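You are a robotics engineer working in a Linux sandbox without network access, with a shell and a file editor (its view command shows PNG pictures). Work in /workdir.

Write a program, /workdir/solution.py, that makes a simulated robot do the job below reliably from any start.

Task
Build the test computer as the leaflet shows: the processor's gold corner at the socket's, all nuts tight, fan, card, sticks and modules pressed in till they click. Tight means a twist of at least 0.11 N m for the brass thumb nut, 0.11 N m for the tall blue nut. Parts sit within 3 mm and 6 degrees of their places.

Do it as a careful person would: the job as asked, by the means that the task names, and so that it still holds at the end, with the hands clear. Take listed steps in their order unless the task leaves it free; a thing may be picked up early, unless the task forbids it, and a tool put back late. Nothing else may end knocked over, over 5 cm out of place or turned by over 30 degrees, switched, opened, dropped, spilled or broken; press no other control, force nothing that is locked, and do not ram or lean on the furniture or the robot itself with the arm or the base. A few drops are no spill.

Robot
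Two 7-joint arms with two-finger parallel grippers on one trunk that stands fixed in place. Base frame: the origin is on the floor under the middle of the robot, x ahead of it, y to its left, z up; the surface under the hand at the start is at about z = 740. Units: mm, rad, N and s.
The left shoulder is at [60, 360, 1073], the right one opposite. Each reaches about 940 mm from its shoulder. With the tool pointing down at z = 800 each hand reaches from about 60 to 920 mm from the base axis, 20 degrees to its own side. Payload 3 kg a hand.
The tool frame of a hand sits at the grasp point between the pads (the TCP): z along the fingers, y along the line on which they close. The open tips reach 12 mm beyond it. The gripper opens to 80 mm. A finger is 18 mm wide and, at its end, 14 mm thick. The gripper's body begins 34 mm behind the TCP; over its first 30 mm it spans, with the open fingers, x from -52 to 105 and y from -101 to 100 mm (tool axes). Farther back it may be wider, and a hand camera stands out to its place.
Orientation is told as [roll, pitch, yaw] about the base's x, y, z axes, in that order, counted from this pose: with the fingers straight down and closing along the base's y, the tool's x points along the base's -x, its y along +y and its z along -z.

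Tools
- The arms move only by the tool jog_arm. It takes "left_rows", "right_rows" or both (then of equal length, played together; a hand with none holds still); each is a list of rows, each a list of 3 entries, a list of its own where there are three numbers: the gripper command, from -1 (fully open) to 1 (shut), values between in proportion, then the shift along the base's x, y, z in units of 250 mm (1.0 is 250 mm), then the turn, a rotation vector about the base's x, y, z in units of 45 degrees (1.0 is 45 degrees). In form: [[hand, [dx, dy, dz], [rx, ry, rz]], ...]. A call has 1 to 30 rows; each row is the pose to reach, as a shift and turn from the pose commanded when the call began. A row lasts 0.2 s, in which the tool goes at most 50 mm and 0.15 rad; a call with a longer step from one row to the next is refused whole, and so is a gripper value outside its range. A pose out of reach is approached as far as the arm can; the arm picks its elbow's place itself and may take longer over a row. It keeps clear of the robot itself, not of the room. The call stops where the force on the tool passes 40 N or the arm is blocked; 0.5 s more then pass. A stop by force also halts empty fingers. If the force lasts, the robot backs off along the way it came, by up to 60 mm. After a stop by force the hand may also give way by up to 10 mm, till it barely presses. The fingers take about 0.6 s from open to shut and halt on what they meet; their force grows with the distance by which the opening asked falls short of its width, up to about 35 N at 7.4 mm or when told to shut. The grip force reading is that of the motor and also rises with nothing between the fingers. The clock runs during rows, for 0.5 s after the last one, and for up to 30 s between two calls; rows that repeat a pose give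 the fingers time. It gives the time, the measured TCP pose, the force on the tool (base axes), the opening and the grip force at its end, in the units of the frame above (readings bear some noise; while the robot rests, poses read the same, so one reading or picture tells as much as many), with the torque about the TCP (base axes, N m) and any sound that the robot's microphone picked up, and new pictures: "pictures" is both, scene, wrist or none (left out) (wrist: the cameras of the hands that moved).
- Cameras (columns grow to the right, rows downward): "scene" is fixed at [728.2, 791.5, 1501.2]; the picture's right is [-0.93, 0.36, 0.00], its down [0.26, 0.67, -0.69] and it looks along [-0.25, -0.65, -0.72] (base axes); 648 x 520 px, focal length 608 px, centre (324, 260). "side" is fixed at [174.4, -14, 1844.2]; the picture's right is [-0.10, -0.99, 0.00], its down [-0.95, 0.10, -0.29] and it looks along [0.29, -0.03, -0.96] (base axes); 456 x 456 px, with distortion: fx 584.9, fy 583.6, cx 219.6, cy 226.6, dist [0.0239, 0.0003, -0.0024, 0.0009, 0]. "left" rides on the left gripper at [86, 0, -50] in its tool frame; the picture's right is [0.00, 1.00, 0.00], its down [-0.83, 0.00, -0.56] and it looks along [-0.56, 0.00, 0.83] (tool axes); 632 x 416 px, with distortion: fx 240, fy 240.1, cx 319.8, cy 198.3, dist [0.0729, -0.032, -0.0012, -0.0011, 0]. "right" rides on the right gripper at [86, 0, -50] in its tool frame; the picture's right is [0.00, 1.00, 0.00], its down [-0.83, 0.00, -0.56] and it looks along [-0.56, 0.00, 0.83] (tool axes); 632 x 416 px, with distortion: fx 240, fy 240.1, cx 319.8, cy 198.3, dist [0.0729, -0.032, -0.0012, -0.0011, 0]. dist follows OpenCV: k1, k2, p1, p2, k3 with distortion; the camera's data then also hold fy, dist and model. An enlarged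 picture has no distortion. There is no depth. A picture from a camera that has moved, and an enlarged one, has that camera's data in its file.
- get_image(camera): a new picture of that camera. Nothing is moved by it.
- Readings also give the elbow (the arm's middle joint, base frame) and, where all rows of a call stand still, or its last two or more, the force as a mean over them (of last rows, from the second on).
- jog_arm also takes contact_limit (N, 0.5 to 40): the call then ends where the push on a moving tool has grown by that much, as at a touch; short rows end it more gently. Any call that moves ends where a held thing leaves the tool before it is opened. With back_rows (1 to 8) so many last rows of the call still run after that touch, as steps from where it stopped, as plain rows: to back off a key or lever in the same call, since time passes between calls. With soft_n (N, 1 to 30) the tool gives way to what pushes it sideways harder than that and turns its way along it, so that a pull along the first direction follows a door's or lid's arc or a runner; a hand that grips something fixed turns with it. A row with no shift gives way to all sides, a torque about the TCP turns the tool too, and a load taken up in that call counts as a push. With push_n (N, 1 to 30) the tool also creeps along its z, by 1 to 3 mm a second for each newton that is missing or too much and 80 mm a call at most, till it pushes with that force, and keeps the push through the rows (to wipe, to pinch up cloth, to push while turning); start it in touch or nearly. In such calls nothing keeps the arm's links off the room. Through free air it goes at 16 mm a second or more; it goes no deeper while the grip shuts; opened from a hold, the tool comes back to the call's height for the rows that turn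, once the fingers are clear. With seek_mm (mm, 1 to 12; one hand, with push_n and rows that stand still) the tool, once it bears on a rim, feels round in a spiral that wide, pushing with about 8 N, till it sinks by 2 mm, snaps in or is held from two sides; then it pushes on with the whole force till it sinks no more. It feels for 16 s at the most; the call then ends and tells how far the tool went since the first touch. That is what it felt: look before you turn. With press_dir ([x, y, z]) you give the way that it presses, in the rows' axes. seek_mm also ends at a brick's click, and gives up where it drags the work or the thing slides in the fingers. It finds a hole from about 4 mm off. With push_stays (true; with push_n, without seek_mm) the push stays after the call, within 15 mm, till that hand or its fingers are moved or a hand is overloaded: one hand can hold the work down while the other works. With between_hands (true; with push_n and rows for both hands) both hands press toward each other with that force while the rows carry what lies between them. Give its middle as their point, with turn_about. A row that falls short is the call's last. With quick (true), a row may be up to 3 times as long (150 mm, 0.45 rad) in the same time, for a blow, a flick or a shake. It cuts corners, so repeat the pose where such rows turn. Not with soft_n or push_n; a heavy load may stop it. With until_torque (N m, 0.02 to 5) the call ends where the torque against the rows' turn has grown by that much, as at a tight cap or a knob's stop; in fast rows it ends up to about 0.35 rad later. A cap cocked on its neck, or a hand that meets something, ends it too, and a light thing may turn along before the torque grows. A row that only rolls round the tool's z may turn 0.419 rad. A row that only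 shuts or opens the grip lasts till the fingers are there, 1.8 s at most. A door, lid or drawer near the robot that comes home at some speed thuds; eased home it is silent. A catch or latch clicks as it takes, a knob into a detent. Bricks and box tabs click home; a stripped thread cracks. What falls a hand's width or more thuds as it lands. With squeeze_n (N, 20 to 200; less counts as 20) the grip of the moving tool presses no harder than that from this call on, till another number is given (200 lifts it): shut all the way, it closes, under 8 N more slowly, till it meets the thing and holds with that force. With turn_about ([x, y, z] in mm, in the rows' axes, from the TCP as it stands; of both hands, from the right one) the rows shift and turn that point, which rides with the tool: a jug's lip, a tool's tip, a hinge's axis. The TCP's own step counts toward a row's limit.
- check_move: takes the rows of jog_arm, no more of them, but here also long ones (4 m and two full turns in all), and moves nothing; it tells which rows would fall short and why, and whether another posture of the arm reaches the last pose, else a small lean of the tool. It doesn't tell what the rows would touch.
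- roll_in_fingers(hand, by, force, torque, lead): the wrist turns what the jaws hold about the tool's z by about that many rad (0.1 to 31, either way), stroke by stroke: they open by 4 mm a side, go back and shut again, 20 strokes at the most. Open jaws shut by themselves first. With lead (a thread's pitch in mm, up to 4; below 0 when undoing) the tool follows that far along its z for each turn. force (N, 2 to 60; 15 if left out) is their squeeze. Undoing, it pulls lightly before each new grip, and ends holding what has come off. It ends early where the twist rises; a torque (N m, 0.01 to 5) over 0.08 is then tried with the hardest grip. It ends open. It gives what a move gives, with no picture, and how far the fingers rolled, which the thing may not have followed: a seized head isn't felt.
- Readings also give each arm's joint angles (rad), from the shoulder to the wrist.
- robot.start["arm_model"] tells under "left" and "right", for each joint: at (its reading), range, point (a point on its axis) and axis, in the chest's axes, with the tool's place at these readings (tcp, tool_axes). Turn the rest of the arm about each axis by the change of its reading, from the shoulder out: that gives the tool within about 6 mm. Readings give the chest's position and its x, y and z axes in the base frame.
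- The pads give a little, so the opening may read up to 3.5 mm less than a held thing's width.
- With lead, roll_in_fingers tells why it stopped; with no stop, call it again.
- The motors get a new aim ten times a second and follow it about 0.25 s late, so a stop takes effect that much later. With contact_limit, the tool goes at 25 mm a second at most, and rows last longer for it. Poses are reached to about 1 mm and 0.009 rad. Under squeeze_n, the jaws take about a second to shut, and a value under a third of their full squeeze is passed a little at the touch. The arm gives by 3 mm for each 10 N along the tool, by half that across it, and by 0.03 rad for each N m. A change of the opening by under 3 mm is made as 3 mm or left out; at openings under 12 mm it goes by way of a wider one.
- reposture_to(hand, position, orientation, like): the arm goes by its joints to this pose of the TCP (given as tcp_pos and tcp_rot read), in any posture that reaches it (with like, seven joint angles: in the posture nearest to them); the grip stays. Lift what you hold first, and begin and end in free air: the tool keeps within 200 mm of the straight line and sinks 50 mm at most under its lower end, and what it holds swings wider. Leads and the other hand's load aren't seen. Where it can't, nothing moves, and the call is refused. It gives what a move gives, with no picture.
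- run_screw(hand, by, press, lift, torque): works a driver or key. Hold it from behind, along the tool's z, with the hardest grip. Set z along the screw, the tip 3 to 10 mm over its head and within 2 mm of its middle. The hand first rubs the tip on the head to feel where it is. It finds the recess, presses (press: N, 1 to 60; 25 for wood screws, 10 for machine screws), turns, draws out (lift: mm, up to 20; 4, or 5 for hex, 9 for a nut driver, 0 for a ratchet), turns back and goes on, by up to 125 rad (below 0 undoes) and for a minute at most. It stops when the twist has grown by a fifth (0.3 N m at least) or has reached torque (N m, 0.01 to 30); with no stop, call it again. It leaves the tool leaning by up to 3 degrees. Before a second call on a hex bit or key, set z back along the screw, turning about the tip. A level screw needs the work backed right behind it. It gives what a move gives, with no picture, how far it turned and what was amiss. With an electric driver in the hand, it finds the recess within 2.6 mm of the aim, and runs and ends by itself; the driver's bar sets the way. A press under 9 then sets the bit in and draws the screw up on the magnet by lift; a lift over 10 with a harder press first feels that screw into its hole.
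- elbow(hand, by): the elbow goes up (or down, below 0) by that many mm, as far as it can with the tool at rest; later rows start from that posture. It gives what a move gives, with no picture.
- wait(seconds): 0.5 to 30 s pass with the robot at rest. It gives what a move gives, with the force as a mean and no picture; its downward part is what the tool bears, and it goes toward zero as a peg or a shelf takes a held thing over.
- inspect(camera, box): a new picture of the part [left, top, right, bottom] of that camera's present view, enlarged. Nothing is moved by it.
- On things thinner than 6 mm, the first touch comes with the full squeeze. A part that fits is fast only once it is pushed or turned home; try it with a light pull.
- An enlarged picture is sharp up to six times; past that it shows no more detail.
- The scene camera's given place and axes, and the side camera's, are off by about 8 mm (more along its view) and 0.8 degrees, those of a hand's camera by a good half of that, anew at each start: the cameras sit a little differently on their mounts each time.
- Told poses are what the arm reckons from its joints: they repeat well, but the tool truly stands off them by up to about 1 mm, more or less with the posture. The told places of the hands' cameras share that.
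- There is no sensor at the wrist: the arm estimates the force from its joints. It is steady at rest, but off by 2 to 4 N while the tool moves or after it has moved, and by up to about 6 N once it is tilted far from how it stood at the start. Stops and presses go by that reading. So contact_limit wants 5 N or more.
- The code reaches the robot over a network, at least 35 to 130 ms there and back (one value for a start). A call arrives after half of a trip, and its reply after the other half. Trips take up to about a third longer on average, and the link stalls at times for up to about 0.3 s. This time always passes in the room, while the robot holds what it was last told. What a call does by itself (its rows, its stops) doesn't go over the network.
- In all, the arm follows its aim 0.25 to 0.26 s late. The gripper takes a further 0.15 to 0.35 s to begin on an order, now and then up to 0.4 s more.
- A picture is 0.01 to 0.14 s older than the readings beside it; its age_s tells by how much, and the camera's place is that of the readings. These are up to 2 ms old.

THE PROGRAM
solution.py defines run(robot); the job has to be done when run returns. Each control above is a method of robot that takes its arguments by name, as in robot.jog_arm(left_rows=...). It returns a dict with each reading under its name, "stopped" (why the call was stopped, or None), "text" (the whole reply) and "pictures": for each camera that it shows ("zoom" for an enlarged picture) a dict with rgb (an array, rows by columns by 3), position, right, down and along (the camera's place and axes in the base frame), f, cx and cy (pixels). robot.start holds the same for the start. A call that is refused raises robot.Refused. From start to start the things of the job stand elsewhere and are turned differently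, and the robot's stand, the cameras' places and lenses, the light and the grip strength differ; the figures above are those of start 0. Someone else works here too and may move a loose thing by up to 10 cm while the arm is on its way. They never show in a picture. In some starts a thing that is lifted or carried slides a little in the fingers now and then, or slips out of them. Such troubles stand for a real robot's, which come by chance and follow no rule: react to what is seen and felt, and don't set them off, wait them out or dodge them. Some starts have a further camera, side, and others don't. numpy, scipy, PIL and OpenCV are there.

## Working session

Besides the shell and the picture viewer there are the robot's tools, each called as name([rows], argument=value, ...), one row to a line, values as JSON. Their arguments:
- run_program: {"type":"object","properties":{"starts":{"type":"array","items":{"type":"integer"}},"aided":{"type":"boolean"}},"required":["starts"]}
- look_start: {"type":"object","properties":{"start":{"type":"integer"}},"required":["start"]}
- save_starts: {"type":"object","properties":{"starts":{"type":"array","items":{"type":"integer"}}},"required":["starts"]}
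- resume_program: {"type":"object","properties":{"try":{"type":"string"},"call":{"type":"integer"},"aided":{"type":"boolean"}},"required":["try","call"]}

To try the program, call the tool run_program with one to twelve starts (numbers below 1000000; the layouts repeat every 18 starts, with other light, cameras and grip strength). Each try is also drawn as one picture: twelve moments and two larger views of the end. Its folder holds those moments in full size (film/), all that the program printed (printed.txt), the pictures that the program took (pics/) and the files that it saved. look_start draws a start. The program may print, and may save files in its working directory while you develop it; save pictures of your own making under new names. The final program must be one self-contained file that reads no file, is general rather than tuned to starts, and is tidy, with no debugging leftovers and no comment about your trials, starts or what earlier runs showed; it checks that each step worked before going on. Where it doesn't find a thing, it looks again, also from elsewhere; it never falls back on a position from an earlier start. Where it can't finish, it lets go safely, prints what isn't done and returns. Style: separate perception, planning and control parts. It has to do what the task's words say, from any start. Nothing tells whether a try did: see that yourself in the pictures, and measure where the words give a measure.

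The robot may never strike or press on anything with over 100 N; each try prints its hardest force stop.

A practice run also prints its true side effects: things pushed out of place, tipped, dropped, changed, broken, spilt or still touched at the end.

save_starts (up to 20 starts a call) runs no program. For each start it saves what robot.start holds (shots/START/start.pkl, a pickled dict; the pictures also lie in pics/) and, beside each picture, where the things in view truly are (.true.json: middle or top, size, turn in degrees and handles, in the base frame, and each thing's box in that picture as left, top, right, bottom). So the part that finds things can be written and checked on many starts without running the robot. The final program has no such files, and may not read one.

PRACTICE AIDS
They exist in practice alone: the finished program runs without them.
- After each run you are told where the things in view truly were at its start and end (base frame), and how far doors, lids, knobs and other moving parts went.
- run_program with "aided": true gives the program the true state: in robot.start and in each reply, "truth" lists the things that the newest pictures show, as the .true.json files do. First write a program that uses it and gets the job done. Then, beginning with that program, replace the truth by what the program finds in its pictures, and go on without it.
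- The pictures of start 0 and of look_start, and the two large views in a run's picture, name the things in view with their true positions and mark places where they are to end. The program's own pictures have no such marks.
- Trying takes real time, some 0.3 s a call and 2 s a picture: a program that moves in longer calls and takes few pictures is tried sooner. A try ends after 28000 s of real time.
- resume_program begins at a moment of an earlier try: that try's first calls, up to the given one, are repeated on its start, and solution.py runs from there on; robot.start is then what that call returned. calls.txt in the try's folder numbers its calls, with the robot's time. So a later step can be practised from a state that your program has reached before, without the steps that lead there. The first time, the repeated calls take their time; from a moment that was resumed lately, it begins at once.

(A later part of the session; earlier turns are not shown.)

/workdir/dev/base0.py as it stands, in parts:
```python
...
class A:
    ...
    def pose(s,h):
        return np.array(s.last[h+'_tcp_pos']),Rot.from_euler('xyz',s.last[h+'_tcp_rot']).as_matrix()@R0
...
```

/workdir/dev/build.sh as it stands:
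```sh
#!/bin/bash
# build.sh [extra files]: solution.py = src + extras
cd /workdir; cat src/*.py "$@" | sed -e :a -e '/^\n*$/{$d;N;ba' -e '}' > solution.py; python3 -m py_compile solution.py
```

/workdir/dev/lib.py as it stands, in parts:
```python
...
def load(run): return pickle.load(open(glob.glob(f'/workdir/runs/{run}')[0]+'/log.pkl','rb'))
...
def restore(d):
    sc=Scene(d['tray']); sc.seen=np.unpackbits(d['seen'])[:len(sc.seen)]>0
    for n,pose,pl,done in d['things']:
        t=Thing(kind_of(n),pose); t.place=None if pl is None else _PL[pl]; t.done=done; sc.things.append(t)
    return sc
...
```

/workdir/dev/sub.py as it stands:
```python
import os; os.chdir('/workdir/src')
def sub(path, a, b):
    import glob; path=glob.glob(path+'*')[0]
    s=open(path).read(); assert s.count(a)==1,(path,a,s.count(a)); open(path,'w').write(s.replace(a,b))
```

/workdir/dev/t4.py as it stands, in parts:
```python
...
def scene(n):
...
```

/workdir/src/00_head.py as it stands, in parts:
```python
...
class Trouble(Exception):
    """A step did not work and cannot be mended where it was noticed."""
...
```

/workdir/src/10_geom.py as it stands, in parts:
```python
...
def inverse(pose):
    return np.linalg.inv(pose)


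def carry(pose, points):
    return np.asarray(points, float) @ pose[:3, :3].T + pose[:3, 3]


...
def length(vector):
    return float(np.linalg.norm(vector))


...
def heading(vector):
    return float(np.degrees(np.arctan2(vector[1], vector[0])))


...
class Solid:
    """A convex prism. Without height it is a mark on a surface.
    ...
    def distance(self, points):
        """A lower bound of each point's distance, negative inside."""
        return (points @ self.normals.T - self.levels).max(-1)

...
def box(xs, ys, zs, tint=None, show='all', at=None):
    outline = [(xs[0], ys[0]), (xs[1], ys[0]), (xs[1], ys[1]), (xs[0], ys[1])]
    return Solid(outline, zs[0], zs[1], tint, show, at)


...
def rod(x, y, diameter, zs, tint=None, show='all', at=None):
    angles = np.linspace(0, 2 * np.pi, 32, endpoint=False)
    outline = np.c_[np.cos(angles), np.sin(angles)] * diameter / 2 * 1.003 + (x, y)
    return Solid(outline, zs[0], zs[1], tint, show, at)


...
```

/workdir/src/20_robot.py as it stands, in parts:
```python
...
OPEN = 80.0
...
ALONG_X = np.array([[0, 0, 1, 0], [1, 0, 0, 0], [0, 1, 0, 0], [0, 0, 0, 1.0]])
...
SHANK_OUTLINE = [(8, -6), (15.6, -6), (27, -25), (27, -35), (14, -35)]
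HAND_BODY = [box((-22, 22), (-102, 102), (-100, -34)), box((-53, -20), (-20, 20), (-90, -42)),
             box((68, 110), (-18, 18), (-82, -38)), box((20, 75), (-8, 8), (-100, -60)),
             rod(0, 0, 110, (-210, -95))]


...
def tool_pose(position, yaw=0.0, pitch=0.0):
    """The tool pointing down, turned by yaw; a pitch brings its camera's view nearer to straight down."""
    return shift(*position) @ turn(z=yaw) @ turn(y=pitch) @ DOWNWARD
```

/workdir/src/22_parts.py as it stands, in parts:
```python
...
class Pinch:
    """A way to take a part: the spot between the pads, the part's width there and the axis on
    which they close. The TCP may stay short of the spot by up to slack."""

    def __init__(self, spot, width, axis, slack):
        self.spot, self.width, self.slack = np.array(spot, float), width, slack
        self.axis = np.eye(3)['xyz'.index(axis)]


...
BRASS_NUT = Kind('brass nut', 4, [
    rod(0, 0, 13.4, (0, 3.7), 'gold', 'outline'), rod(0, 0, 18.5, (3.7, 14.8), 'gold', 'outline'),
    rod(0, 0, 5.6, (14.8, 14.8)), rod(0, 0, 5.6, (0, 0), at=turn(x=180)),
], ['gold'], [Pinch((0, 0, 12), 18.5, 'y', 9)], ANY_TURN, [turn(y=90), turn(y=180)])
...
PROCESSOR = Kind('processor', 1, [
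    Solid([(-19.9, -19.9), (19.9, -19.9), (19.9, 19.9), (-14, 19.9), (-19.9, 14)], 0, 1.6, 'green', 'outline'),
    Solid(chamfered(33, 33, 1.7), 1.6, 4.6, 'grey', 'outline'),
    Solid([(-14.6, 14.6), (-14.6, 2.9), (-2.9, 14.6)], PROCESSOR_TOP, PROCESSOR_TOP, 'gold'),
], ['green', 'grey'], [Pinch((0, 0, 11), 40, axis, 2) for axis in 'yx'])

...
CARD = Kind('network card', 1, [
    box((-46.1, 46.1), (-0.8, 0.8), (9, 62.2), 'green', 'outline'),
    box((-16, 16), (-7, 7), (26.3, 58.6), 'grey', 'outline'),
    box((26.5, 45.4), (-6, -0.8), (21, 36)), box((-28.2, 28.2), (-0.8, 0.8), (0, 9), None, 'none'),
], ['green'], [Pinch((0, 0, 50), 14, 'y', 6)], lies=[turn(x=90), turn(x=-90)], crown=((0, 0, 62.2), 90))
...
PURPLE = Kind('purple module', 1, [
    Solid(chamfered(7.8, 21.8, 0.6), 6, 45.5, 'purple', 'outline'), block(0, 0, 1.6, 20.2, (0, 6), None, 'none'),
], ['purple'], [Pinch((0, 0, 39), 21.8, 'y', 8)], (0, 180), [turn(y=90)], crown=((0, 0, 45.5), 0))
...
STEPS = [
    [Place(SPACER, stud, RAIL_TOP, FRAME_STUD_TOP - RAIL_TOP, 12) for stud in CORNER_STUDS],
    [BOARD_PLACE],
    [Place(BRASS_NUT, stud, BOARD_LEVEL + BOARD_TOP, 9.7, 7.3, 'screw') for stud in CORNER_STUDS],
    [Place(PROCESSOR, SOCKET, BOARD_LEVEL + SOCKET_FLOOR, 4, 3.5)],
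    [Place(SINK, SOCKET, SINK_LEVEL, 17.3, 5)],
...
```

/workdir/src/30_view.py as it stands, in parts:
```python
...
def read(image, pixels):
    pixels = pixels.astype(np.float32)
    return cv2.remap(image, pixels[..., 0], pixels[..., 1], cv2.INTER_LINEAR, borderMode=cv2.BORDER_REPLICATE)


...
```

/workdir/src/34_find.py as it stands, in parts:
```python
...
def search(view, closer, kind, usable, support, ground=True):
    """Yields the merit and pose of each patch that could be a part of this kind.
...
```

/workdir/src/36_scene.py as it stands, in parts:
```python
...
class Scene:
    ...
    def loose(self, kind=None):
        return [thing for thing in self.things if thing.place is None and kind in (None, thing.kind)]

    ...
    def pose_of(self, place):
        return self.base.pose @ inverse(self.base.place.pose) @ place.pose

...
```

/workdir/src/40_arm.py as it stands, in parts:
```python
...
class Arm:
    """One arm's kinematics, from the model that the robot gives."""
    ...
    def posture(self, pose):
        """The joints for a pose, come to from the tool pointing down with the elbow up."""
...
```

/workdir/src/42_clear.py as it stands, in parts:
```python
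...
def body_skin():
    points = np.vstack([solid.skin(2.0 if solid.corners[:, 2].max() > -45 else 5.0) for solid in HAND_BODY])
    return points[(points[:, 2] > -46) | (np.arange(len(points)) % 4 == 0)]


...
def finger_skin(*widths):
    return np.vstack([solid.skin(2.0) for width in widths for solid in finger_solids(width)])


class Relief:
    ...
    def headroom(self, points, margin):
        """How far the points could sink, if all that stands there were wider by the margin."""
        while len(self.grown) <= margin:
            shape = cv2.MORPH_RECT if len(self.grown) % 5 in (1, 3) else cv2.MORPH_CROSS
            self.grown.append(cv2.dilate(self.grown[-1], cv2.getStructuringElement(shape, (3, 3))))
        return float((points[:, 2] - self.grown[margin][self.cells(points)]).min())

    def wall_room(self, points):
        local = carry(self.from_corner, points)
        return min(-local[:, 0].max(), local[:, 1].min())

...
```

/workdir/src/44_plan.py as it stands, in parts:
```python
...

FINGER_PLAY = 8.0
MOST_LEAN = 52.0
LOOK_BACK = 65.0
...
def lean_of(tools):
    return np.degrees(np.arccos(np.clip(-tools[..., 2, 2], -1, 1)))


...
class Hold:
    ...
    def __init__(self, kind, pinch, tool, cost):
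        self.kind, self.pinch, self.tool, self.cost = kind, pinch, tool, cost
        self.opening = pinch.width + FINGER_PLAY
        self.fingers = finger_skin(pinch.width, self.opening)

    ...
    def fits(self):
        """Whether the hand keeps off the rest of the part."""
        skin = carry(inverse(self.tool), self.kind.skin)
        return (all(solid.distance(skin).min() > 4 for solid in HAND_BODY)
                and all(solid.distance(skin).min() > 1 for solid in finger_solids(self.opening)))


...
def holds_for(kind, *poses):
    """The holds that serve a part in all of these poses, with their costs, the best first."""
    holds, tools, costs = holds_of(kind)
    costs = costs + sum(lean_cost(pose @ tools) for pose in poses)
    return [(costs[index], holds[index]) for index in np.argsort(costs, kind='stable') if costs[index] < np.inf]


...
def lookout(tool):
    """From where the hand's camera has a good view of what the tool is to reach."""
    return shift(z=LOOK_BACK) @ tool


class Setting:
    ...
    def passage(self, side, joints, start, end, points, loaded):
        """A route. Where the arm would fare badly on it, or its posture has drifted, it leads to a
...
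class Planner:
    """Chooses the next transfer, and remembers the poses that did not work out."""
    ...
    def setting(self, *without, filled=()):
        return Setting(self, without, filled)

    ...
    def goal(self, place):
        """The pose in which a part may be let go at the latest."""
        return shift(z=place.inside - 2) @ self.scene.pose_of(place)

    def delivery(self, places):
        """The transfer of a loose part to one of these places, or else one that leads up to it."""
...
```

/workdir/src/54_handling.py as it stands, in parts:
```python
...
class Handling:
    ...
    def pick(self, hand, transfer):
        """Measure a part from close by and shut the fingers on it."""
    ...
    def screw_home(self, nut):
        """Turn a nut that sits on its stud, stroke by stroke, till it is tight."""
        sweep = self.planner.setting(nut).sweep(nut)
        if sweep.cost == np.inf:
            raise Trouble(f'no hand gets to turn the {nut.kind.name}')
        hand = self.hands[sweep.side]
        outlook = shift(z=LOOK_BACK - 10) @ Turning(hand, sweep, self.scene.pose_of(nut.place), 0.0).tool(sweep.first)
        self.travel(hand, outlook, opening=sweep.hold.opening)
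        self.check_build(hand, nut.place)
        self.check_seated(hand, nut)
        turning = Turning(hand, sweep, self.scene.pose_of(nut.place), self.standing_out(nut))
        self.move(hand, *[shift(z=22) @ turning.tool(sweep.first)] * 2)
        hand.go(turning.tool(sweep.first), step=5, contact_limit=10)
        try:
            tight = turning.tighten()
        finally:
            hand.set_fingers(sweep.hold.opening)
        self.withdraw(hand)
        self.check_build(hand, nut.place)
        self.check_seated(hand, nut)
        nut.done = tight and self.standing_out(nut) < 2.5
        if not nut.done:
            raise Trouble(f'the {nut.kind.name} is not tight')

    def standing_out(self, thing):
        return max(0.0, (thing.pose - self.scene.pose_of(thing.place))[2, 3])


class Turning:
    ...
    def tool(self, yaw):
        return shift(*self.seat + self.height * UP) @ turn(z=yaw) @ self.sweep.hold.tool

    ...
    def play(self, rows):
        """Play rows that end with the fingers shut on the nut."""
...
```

View /workdir/v/a.png

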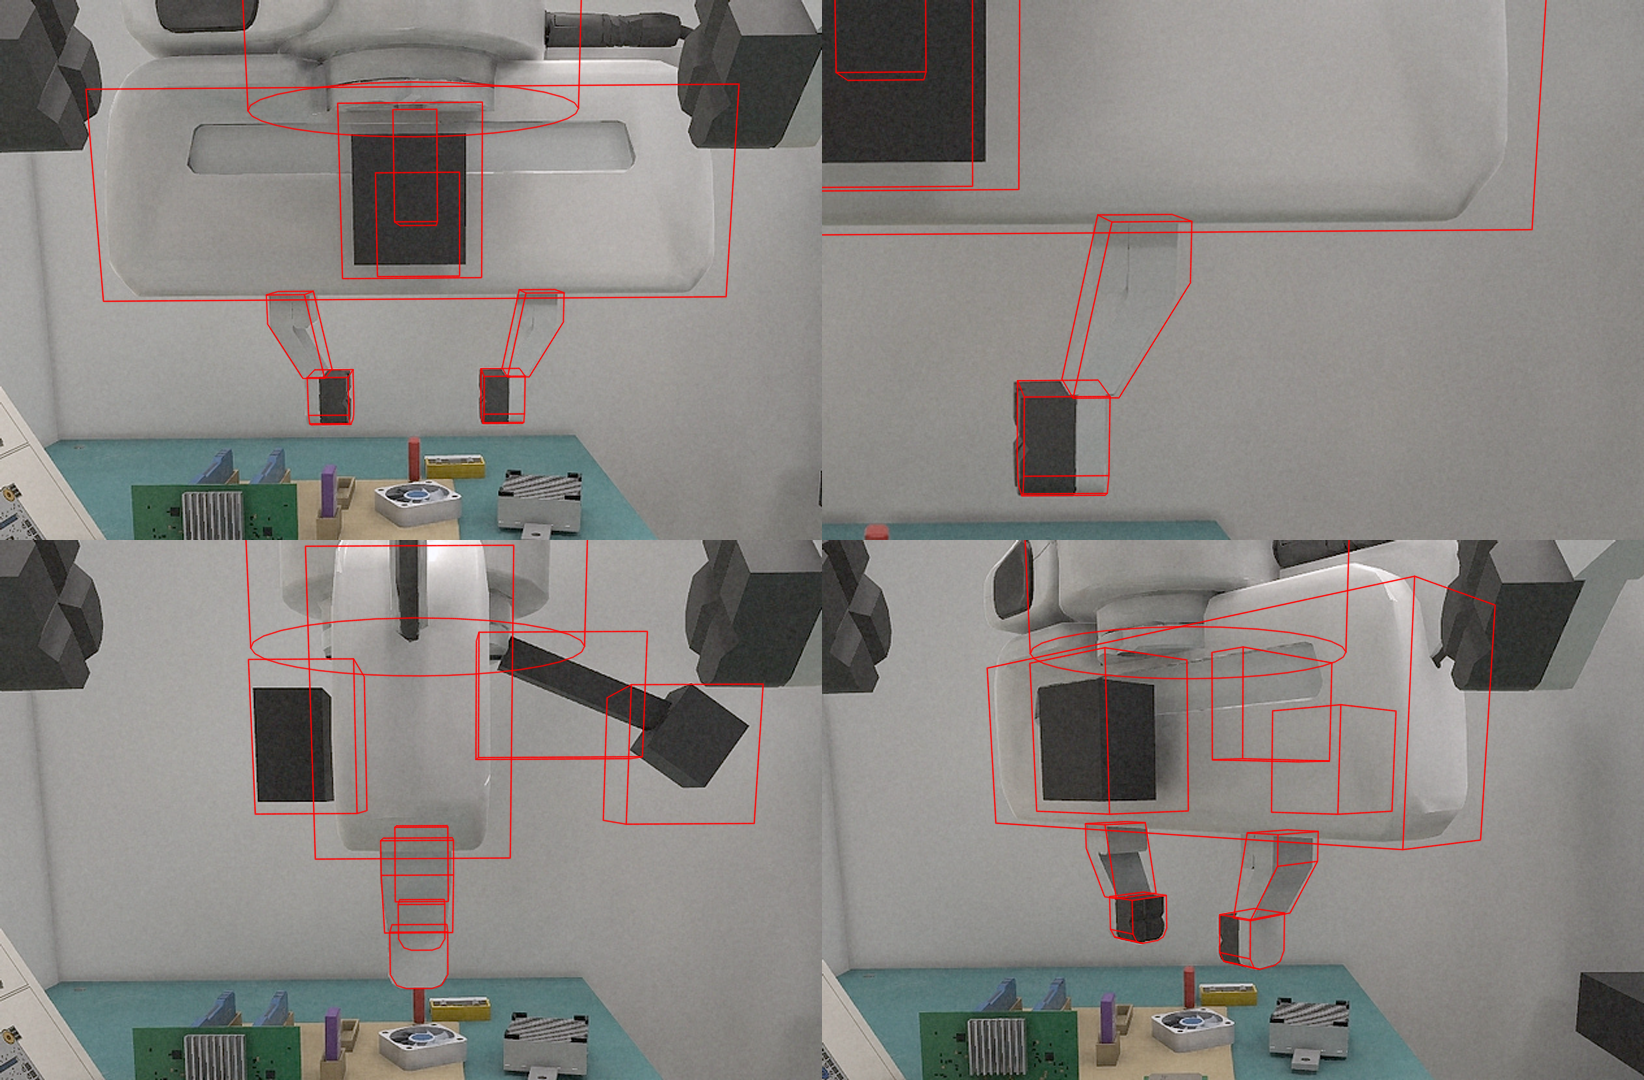

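```bash
cd /workdir; cat > /tmp/p.py <<'EOF'
exec(open('/workdir/dev/sub.py').read())
sub('20','''HAND_BODY = [box((-22, 22), (-102, 102), (-100, -34)), box((-53, -20), (-20, 20), (-90, -42)),
             box((68, 110), (-18, 18), (-82, -38)), box((20, 75), (-8, 8), (-100, -60)),
             rod(0, 0, 110, (-210, -95))]
''','''PALM_OUTLINE = [(-93, -34), (93, -34), (101, -44), (104, -108), (-104, -108), (-101, -44)]
HAND_BODY = [Solid(PALM_OUTLINE, -19.5, 19.5, at=ALONG_X), box((-53, -20), (-18, 18), (-90, -44)),
             box((70, 109), (-17, 17), (-82, -47)), box((20, 75), (-8, 8), (-100, -68)),
             box((-26, 26), (-70, 70), (-100, -60)), rod(0, 0, 110, (-210, -105))]
''')
EOF
python3 /tmp/p.py
cat >> dev/lib.py <<'EOF'
def tl(T): return f'({T[0,3]:.0f},{T[1,3]:.0f},{T[2,3]:.0f} y{heading(T[:3,1])-90:.0f} p{np.degrees(np.arcsin(np.clip(T[2,0],-1,1))):.0f})'
def state(run,call):
    folder=glob.glob(f'/workdir/runs/{run}')[0]; files=sorted(glob.glob(folder+'/states/*.pkl')); first=pickle.load(open(files[0],'rb'))
    d=pickle.load(open([f for f in files if int(f[-8:-4])<=call][-1],'rb')); sc=restore(d['scene'])
    for t in sc.things: t.pose=t.pose.copy(); t.pose[:3,:3]=Rotation.from_matrix(t.pose[:3,:3]).as_matrix()
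    P=Planner(sc,{k:Arm(first['start'],k) for k in('left','right')}); P.busy_side=d['busy']; return sc,P
def trs(t): return f'{t.thing.kind.name} {t.pick.side} {t.cost:.1f} {tl(t.pick.tool)} c{t.pick.cost:.1f} -> {tl(t.put.tool)} c{t.put.cost:.1f} {"PLACE" if t.place else "ASIDE"} {t.hold.tool[:3,3].round(1)}' if t.thing else 'none'
EOF
grep -n "== processor" runs/022_start7[367]/log.txt | awk -F: '!s[$1]++' | cut -c1-80
python3 - <<'EOF'
exec(open('/workdir/dev/lib.py').read())
for r in('022_start73','022_start76','022_start77'):
    call=int(re.search(r'\[(\d+)\] == processor',open(f'/workdir/runs/{r}/log.txt').read())[1])
    sc,P=state(r,call); th=sc.loose(PROCESSOR)[0]
    print(r,(inverse(sc.tray)@th.pose)[:3,3],heading(th.pose[:3,0]),[(t.kind.name[:4],(t.middle-th.middle).round()) for t in sc.things if length(t.middle-th.middle)<135 and t is not th])
    print(trs(P.delivery(STEPS[3])))
EOF
```

```text
runs/022_start73/log.txt:354:[396] == processor 1 sim 853 real 1204 cpu 97
runs/022_start76/log.txt:357:[393] == processor 1 sim 790 real 1217 cpu 83
runs/022_start77/log.txt:357:[393] == processor 1 sim 814 real 1252 cpu 96
022_start73 [-62.01  85.32  14.  ] -0.3452836018482422 [('fan', array([ -1., -87.,  -4.])), ('purp', array([ 49., -80.,  11.])), ('blue', array([-111.,   61.,   -8.])), ('netw', array([103.,   6.,  20.])), ('bras', array([-29.,  98.,  37.])), ('spac', array([-28.,  98.,  19.]))]
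none
022_start76 [-61.9   85.49  14.  ] -0.1347681892320511 [('fan', array([ -1., -66.,  -4.])), ('purp', array([ 49., -81.,  11.])), ('blue', array([-99.,  57.,  -8.])), ('netw', array([104.,   6.,  20.])), ('bras', array([-22.,  96.,  36.])), ('spac', array([-23.,  96.,  19.]))]
none
022_start77 [-62.54  85.18  14.  ] 0.19355174470290273 [('fan', array([ -3., -90.,  -4.])), ('purp', array([ 49., -80.,  11.])), ('blue', array([-113.,   61.,   -8.])), ('netw', array([104.,   7.,  20.])), ('bras', array([-24.,  96.,  36.])), ('spac', array([-24.,  97.,  19.]))]
none
```

```bash
cd /workdir; python3 - <<'EOF'
exec(open('/workdir/dev/lib.py').read())
r='022_start76'
sc,P=state(r,393); th=sc.loose(PROCESSOR)[0]; S=P.setting(th); goal=P.goal(STEPS[3][0])
print([ (t.kind.name,carry(t.pose,t.kind.corners)[:,2].max().round(1)) for t in sc.things if t.kind in (BRASS_NUT,CARD,PURPLE,PROCESSOR)])
for c,h in holds_for(PROCESSOR,th.pose,goal):
    if h.tool[:3,1].sum()>0 and round(lean_of(h.tool))%8==0:
        T=th.pose@h.tool; G=goal@h.tool
        print(round(c,1),tl(T),h.fits,'pick f %.1f b %.1f'%(S.relief.headroom(carry(T,h.fingers),1),S.relief.headroom(carry(T,body_skin()),2)),'put f %.1f b %.1f'%(S.relief.headroom(carry(G,h.fingers),1),S.relief.headroom(carry(G,body_skin()),2)))
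EOF
```

```text
[('processor', np.float64(758.6)), ('purple module', np.float64(790.5)), ('brass nut', np.float64(798.7)), ('network card', np.float64(807.2)), ('brass nut', np.float64(798.1)), ('brass nut', np.float64(798.8)), ('brass nut', np.float64(799.6))]
0.0 (623,-160,765 y-0 p0) True pick f 8.0 b -0.6 put f 0.5 b 20.7
0.3 (623,-160,766 y-0 p0) True pick f 9.5 b 0.9 put f 2.0 b 22.2
0.6 (623,-160,765 y-0 p-8) True pick f 7.6 b -3.6 put f 0.1 b 20.4
0.6 (623,-160,765 y-0 p8) True pick f 7.6 b -6.0 put f 0.1 b 21.0
0.9 (623,-160,766 y-0 p-8) True pick f 9.0 b -2.1 put f 1.5 b 21.9
0.9 (623,-160,766 y-0 p8) True pick f 9.0 b -4.5 put f 1.5 b 22.5
1.0 (623,-160,765 y-90 p0) True pick f 8.0 b -8.2 put f 0.5 b 23.8
1.3 (623,-160,766 y-90 p0) True pick f 9.5 b -6.7 put f 2.0 b 25.3
1.6 (623,-160,765 y-90 p8) True pick f 7.6 b -7.4 put f 0.1 b 20.8
1.6 (623,-160,765 y-90 p-8) True pick f 7.6 b -9.1 put f 0.1 b 20.8
1.9 (623,-160,766 y-90 p8) True pick f 9.0 b -5.7 put f 1.5 b 22.2
1.9 (623,-160,766 y-90 p-8) True pick f 9.0 b -7.3 put f 1.5 b 22.2
2.3 (623,-160,765 y-0 p-16) True pick f 7.4 b -7.2 put f -0.1 b 20.7
2.3 (623,-160,765 y-0 p16) True pick f 7.4 b -14.5 put f -0.1 b 17.5
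2.6 (622,-160,766 y-0 p-16) True pick f 8.8 b -5.7 put f 1.3 b 23.5
2.6 (623,-160,766 y-0 p16) True pick f 8.8 b -13.1 put f 1.3 b 18.9
3.3 (623,-160,765 y-90 p16) True pick f 7.4 b -5.8 put f -0.1 b 17.1
3.3 (623,-160,765 y-90 p-16) True pick f 7.4 b -11.5 put f -0.1 b 17.1
3.6 (623,-160,766 y-90 p16) True pick f 8.8 b -4.3 put f 1.3 b 18.5
3.6 (623,-159,766 y-90 p-16) True pick f 8.8 b -10.0 put f 1.3 b 18.5
5.1 (623,-160,765 y-0 p-24) True pick f 6.3 b -11.3 put f -0.4 b 21.7
5.1 (623,-160,765 y-0 p24) True pick f 7.1 b -23.6 put f -0.4 b 8.4
5.4 (622,-160,766 y-0 p-24) True pick f 7.7 b -10.0 put f 1.0 b 25.1
5.4 (623,-160,766 y-0 p24) True pick f 8.5 b -22.2 put f 1.0 b 9.8
6.1 (623,-160,765 y-90 p24) True pick f 7.1 b -3.2 put f -0.4 b 10.6
6.1 (623,-160,765 y-90 p-24) True pick f 7.1 b -32.0 put f -0.4 b 10.3
6.4 (623,-160,766 y-90 p24) True pick f 8.5 b -1.8 put f 1.0 b 14.0
6.4 (623,-159,766 y-90 p-24) True pick f 8.5 b -30.7 put f 1.0 b 11.7
9.1 (623,-160,765 y-0 p-32) True pick f 4.6 b -14.9 put f -0.5 b 19.3
9.1 (623,-160,765 y-0 p32) True pick f 7.0 b -33.0 put f -0.5 b -1.0
9.4 (622,-160,766 y-0 p-32) True pick f 5.9 b -13.7 put f 0.7 b 20.5
9.4 (624,-160,766 y-0 p32) True pick f 8.2 b -31.7 put f 0.7 b 0.3
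10.1 (623,-160,765 y-90 p32) True pick f 7.0 b -0.5 put f -0.5 b 5.4
10.1 (623,-160,765 y-90 p-32) True pick f 7.0 b -44.5 put f -0.5 b -6.2
10.4 (623,-161,766 y-90 p32) True pick f 8.2 b 1.8 put f 0.7 b 6.7
10.4 (623,-159,766 y-90 p-32) True pick f 8.2 b -43.3 put f 0.7 b -4.9
14.2 (623,-160,765 y-0 p-40) True pick f 2.9 b -18.4 put f -0.4 b 7.5
14.2 (623,-160,765 y-0 p40) True pick f 5.4 b -42.6 put f -0.4 b -10.6
14.5 (622,-160,766 y-0 p-40) True pick f 4.1 b -16.7 put f 0.7 b 8.7
14.5 (624,-160,766 y-0 p40) True pick f 7.7 b -41.4 put f 0.7 b -9.4
15.2 (623,-160,765 y-90 p40) True pick f 7.1 b 4.7 put f -0.4 b 1.1
15.2 (623,-160,765 y-90 p-40) True pick f 7.1 b -60.7 put f -0.4 b -22.4
15.5 (623,-161,766 y-90 p40) True pick f 8.2 b 5.9 put f 0.7 b 2.2
15.5 (623,-159,766 y-90 p-40) True pick f 8.2 b -59.5 put f 0.7 b -21.2
20.5 (623,-160,765 y-0 p-48) True pick f 1.3 b -24.6 put f -0.1 b -4.1
20.5 (623,-160,765 y-0 p48) True pick f 3.4 b -52.1 put f -0.1 b -20.1
20.8 (622,-160,766 y-0 p-48) True pick f 2.3 b -23.5 put f 0.9 b -3.1
20.8 (624,-160,766 y-0 p48) True pick f 5.5 b -51.1 put f 0.9 b -19.1
21.5 (623,-160,765 y-90 p48) True pick f 7.4 b -4.8 put f -0.1 b -6.2
21.5 (623,-160,765 y-90 p-48) True pick f 7.4 b -76.2 put f -0.1 b -37.9
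21.8 (623,-161,766 y-90 p48) True pick f 8.4 b -3.8 put f 0.9 b -5.2
21.8 (623,-159,766 y-90 p-48) True pick f 8.4 b -75.2 put f 0.9 b -36.9
```

```bash
cd /workdir; cat > /tmp/p.py <<'EOF'
exec(open('/workdir/dev/sub.py').read())
sub('22','''    which they close. The TCP may stay short of the spot by up to slack."""

    def __init__(self, spot, width, axis, slack):
        self.spot, self.width, self.slack = np.array(spot, float), width, slack
''','''    which they close. The TCP may stay short of the spot by up to slack; the fingers open by play."""

    def __init__(self, spot, width, axis, slack, play=8.0):
        self.spot, self.width, self.slack, self.play = np.array(spot, float), width, slack, play
''')
sub('22','''[Pinch((0, 0, 11), 40, axis, 2) for axis in 'yx'])''','''[
    *[Pinch((0, 0, 13.7), 33, axis, 0, 4.5) for axis in 'yx'], *[Pinch((0, 0, 11), 40, axis, 2) for axis in 'yx']])''')
sub('44','''FINGER_PLAY = 8.0
''','')
sub('44','pinch.width + FINGER_PLAY','pinch.width + pinch.play')
sub('44','solid.distance(skin).min() > 1 for','solid.distance(skin).min() > 0 for')
EOF
python3 /tmp/p.py; python3 - <<'EOF'
exec(open('/workdir/dev/lib.py').read())
for r in('022_start73','022_start76','022_start77'):
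    call=int(re.search(r'\[(\d+)\] == processor',open(f'/workdir/runs/{r}/log.txt').read())[1])
    sc,P=state(r,call); print(trs(P.delivery(STEPS[3])))
sc,P=state('022_start73',472); tr=P.delivery(STEPS[4]); a=P.arms['right']
T=tool_pose((548,-501,827),69,24); S=P.setting(); pts=np.vstack([body_skin()[::3], finger_skin(OPEN, 40.0, 0.0)[::3]])
t0=time.time(); p=S.passage('right',a.posture(lookout(tr.pick.tool)),lookout(tr.pick.tool),T,pts,False); print([tl(s) for s in p.stops],[tl(s) for s in p.onward],time.time()-t0,S.relief.wall_room(carry(T,pts)))
EOF
dev/build.sh dev/hook.py
```

```text
processor right 16.5 (572,-210,768 y-0 p0) c14.9 -> (620,-35,804 y-1 p0) c1.2 PLACE [ 0.   0.  13.7]
processor right 8.1 (623,-160,768 y-0 p0) c6.4 -> (676,15,804 y1 p0) c1.2 PLACE [ 0.   0.  13.7]
processor right 8.1 (622,-159,768 y0 p0) c6.4 -> (674,15,804 y-0 p0) c1.2 PLACE [ 0.   0.  13.7]
['(548,-501,827 y-111 p-0)', '(548,-501,837 y-111 p-0)', '(548,-501,837 y-111 p-0)', '(600,-160,1010 y-41 p0)'] ['(600,-160,1010 y69 p0)', '(548,-501,837 y69 p24)', '(548,-501,837 y69 p24)', '(548,-501,827 y69 p24)'] 0.1226961612701416 24.10747454345335
```

```bash
cd /workdir; cat > /tmp/p.py <<'EOF'
exec(open('/workdir/dev/sub.py').read())
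sub('54','''        nut.done = tight and self.standing_out(nut) < 2.5
        if not nut.done:
            raise Trouble(f'the {nut.kind.name} is not tight')
''','''        if not tight or self.standing_out(nut) > 2.5:
            raise Trouble(f'the {nut.kind.name} is not tight')
        nut.pose, nut.done = self.scene.pose_of(nut.place), True
''')
EOF
python3 /tmp/p.py; dev/build.sh dev/hook.py; df -h /workdir | tail -1; free -g | head -2
```

```text
/dev/vda        252G  2.2G   79G   3% /
               total        used        free      shared  buff/cache   available
Mem:               3           0           3           0           0           3
```

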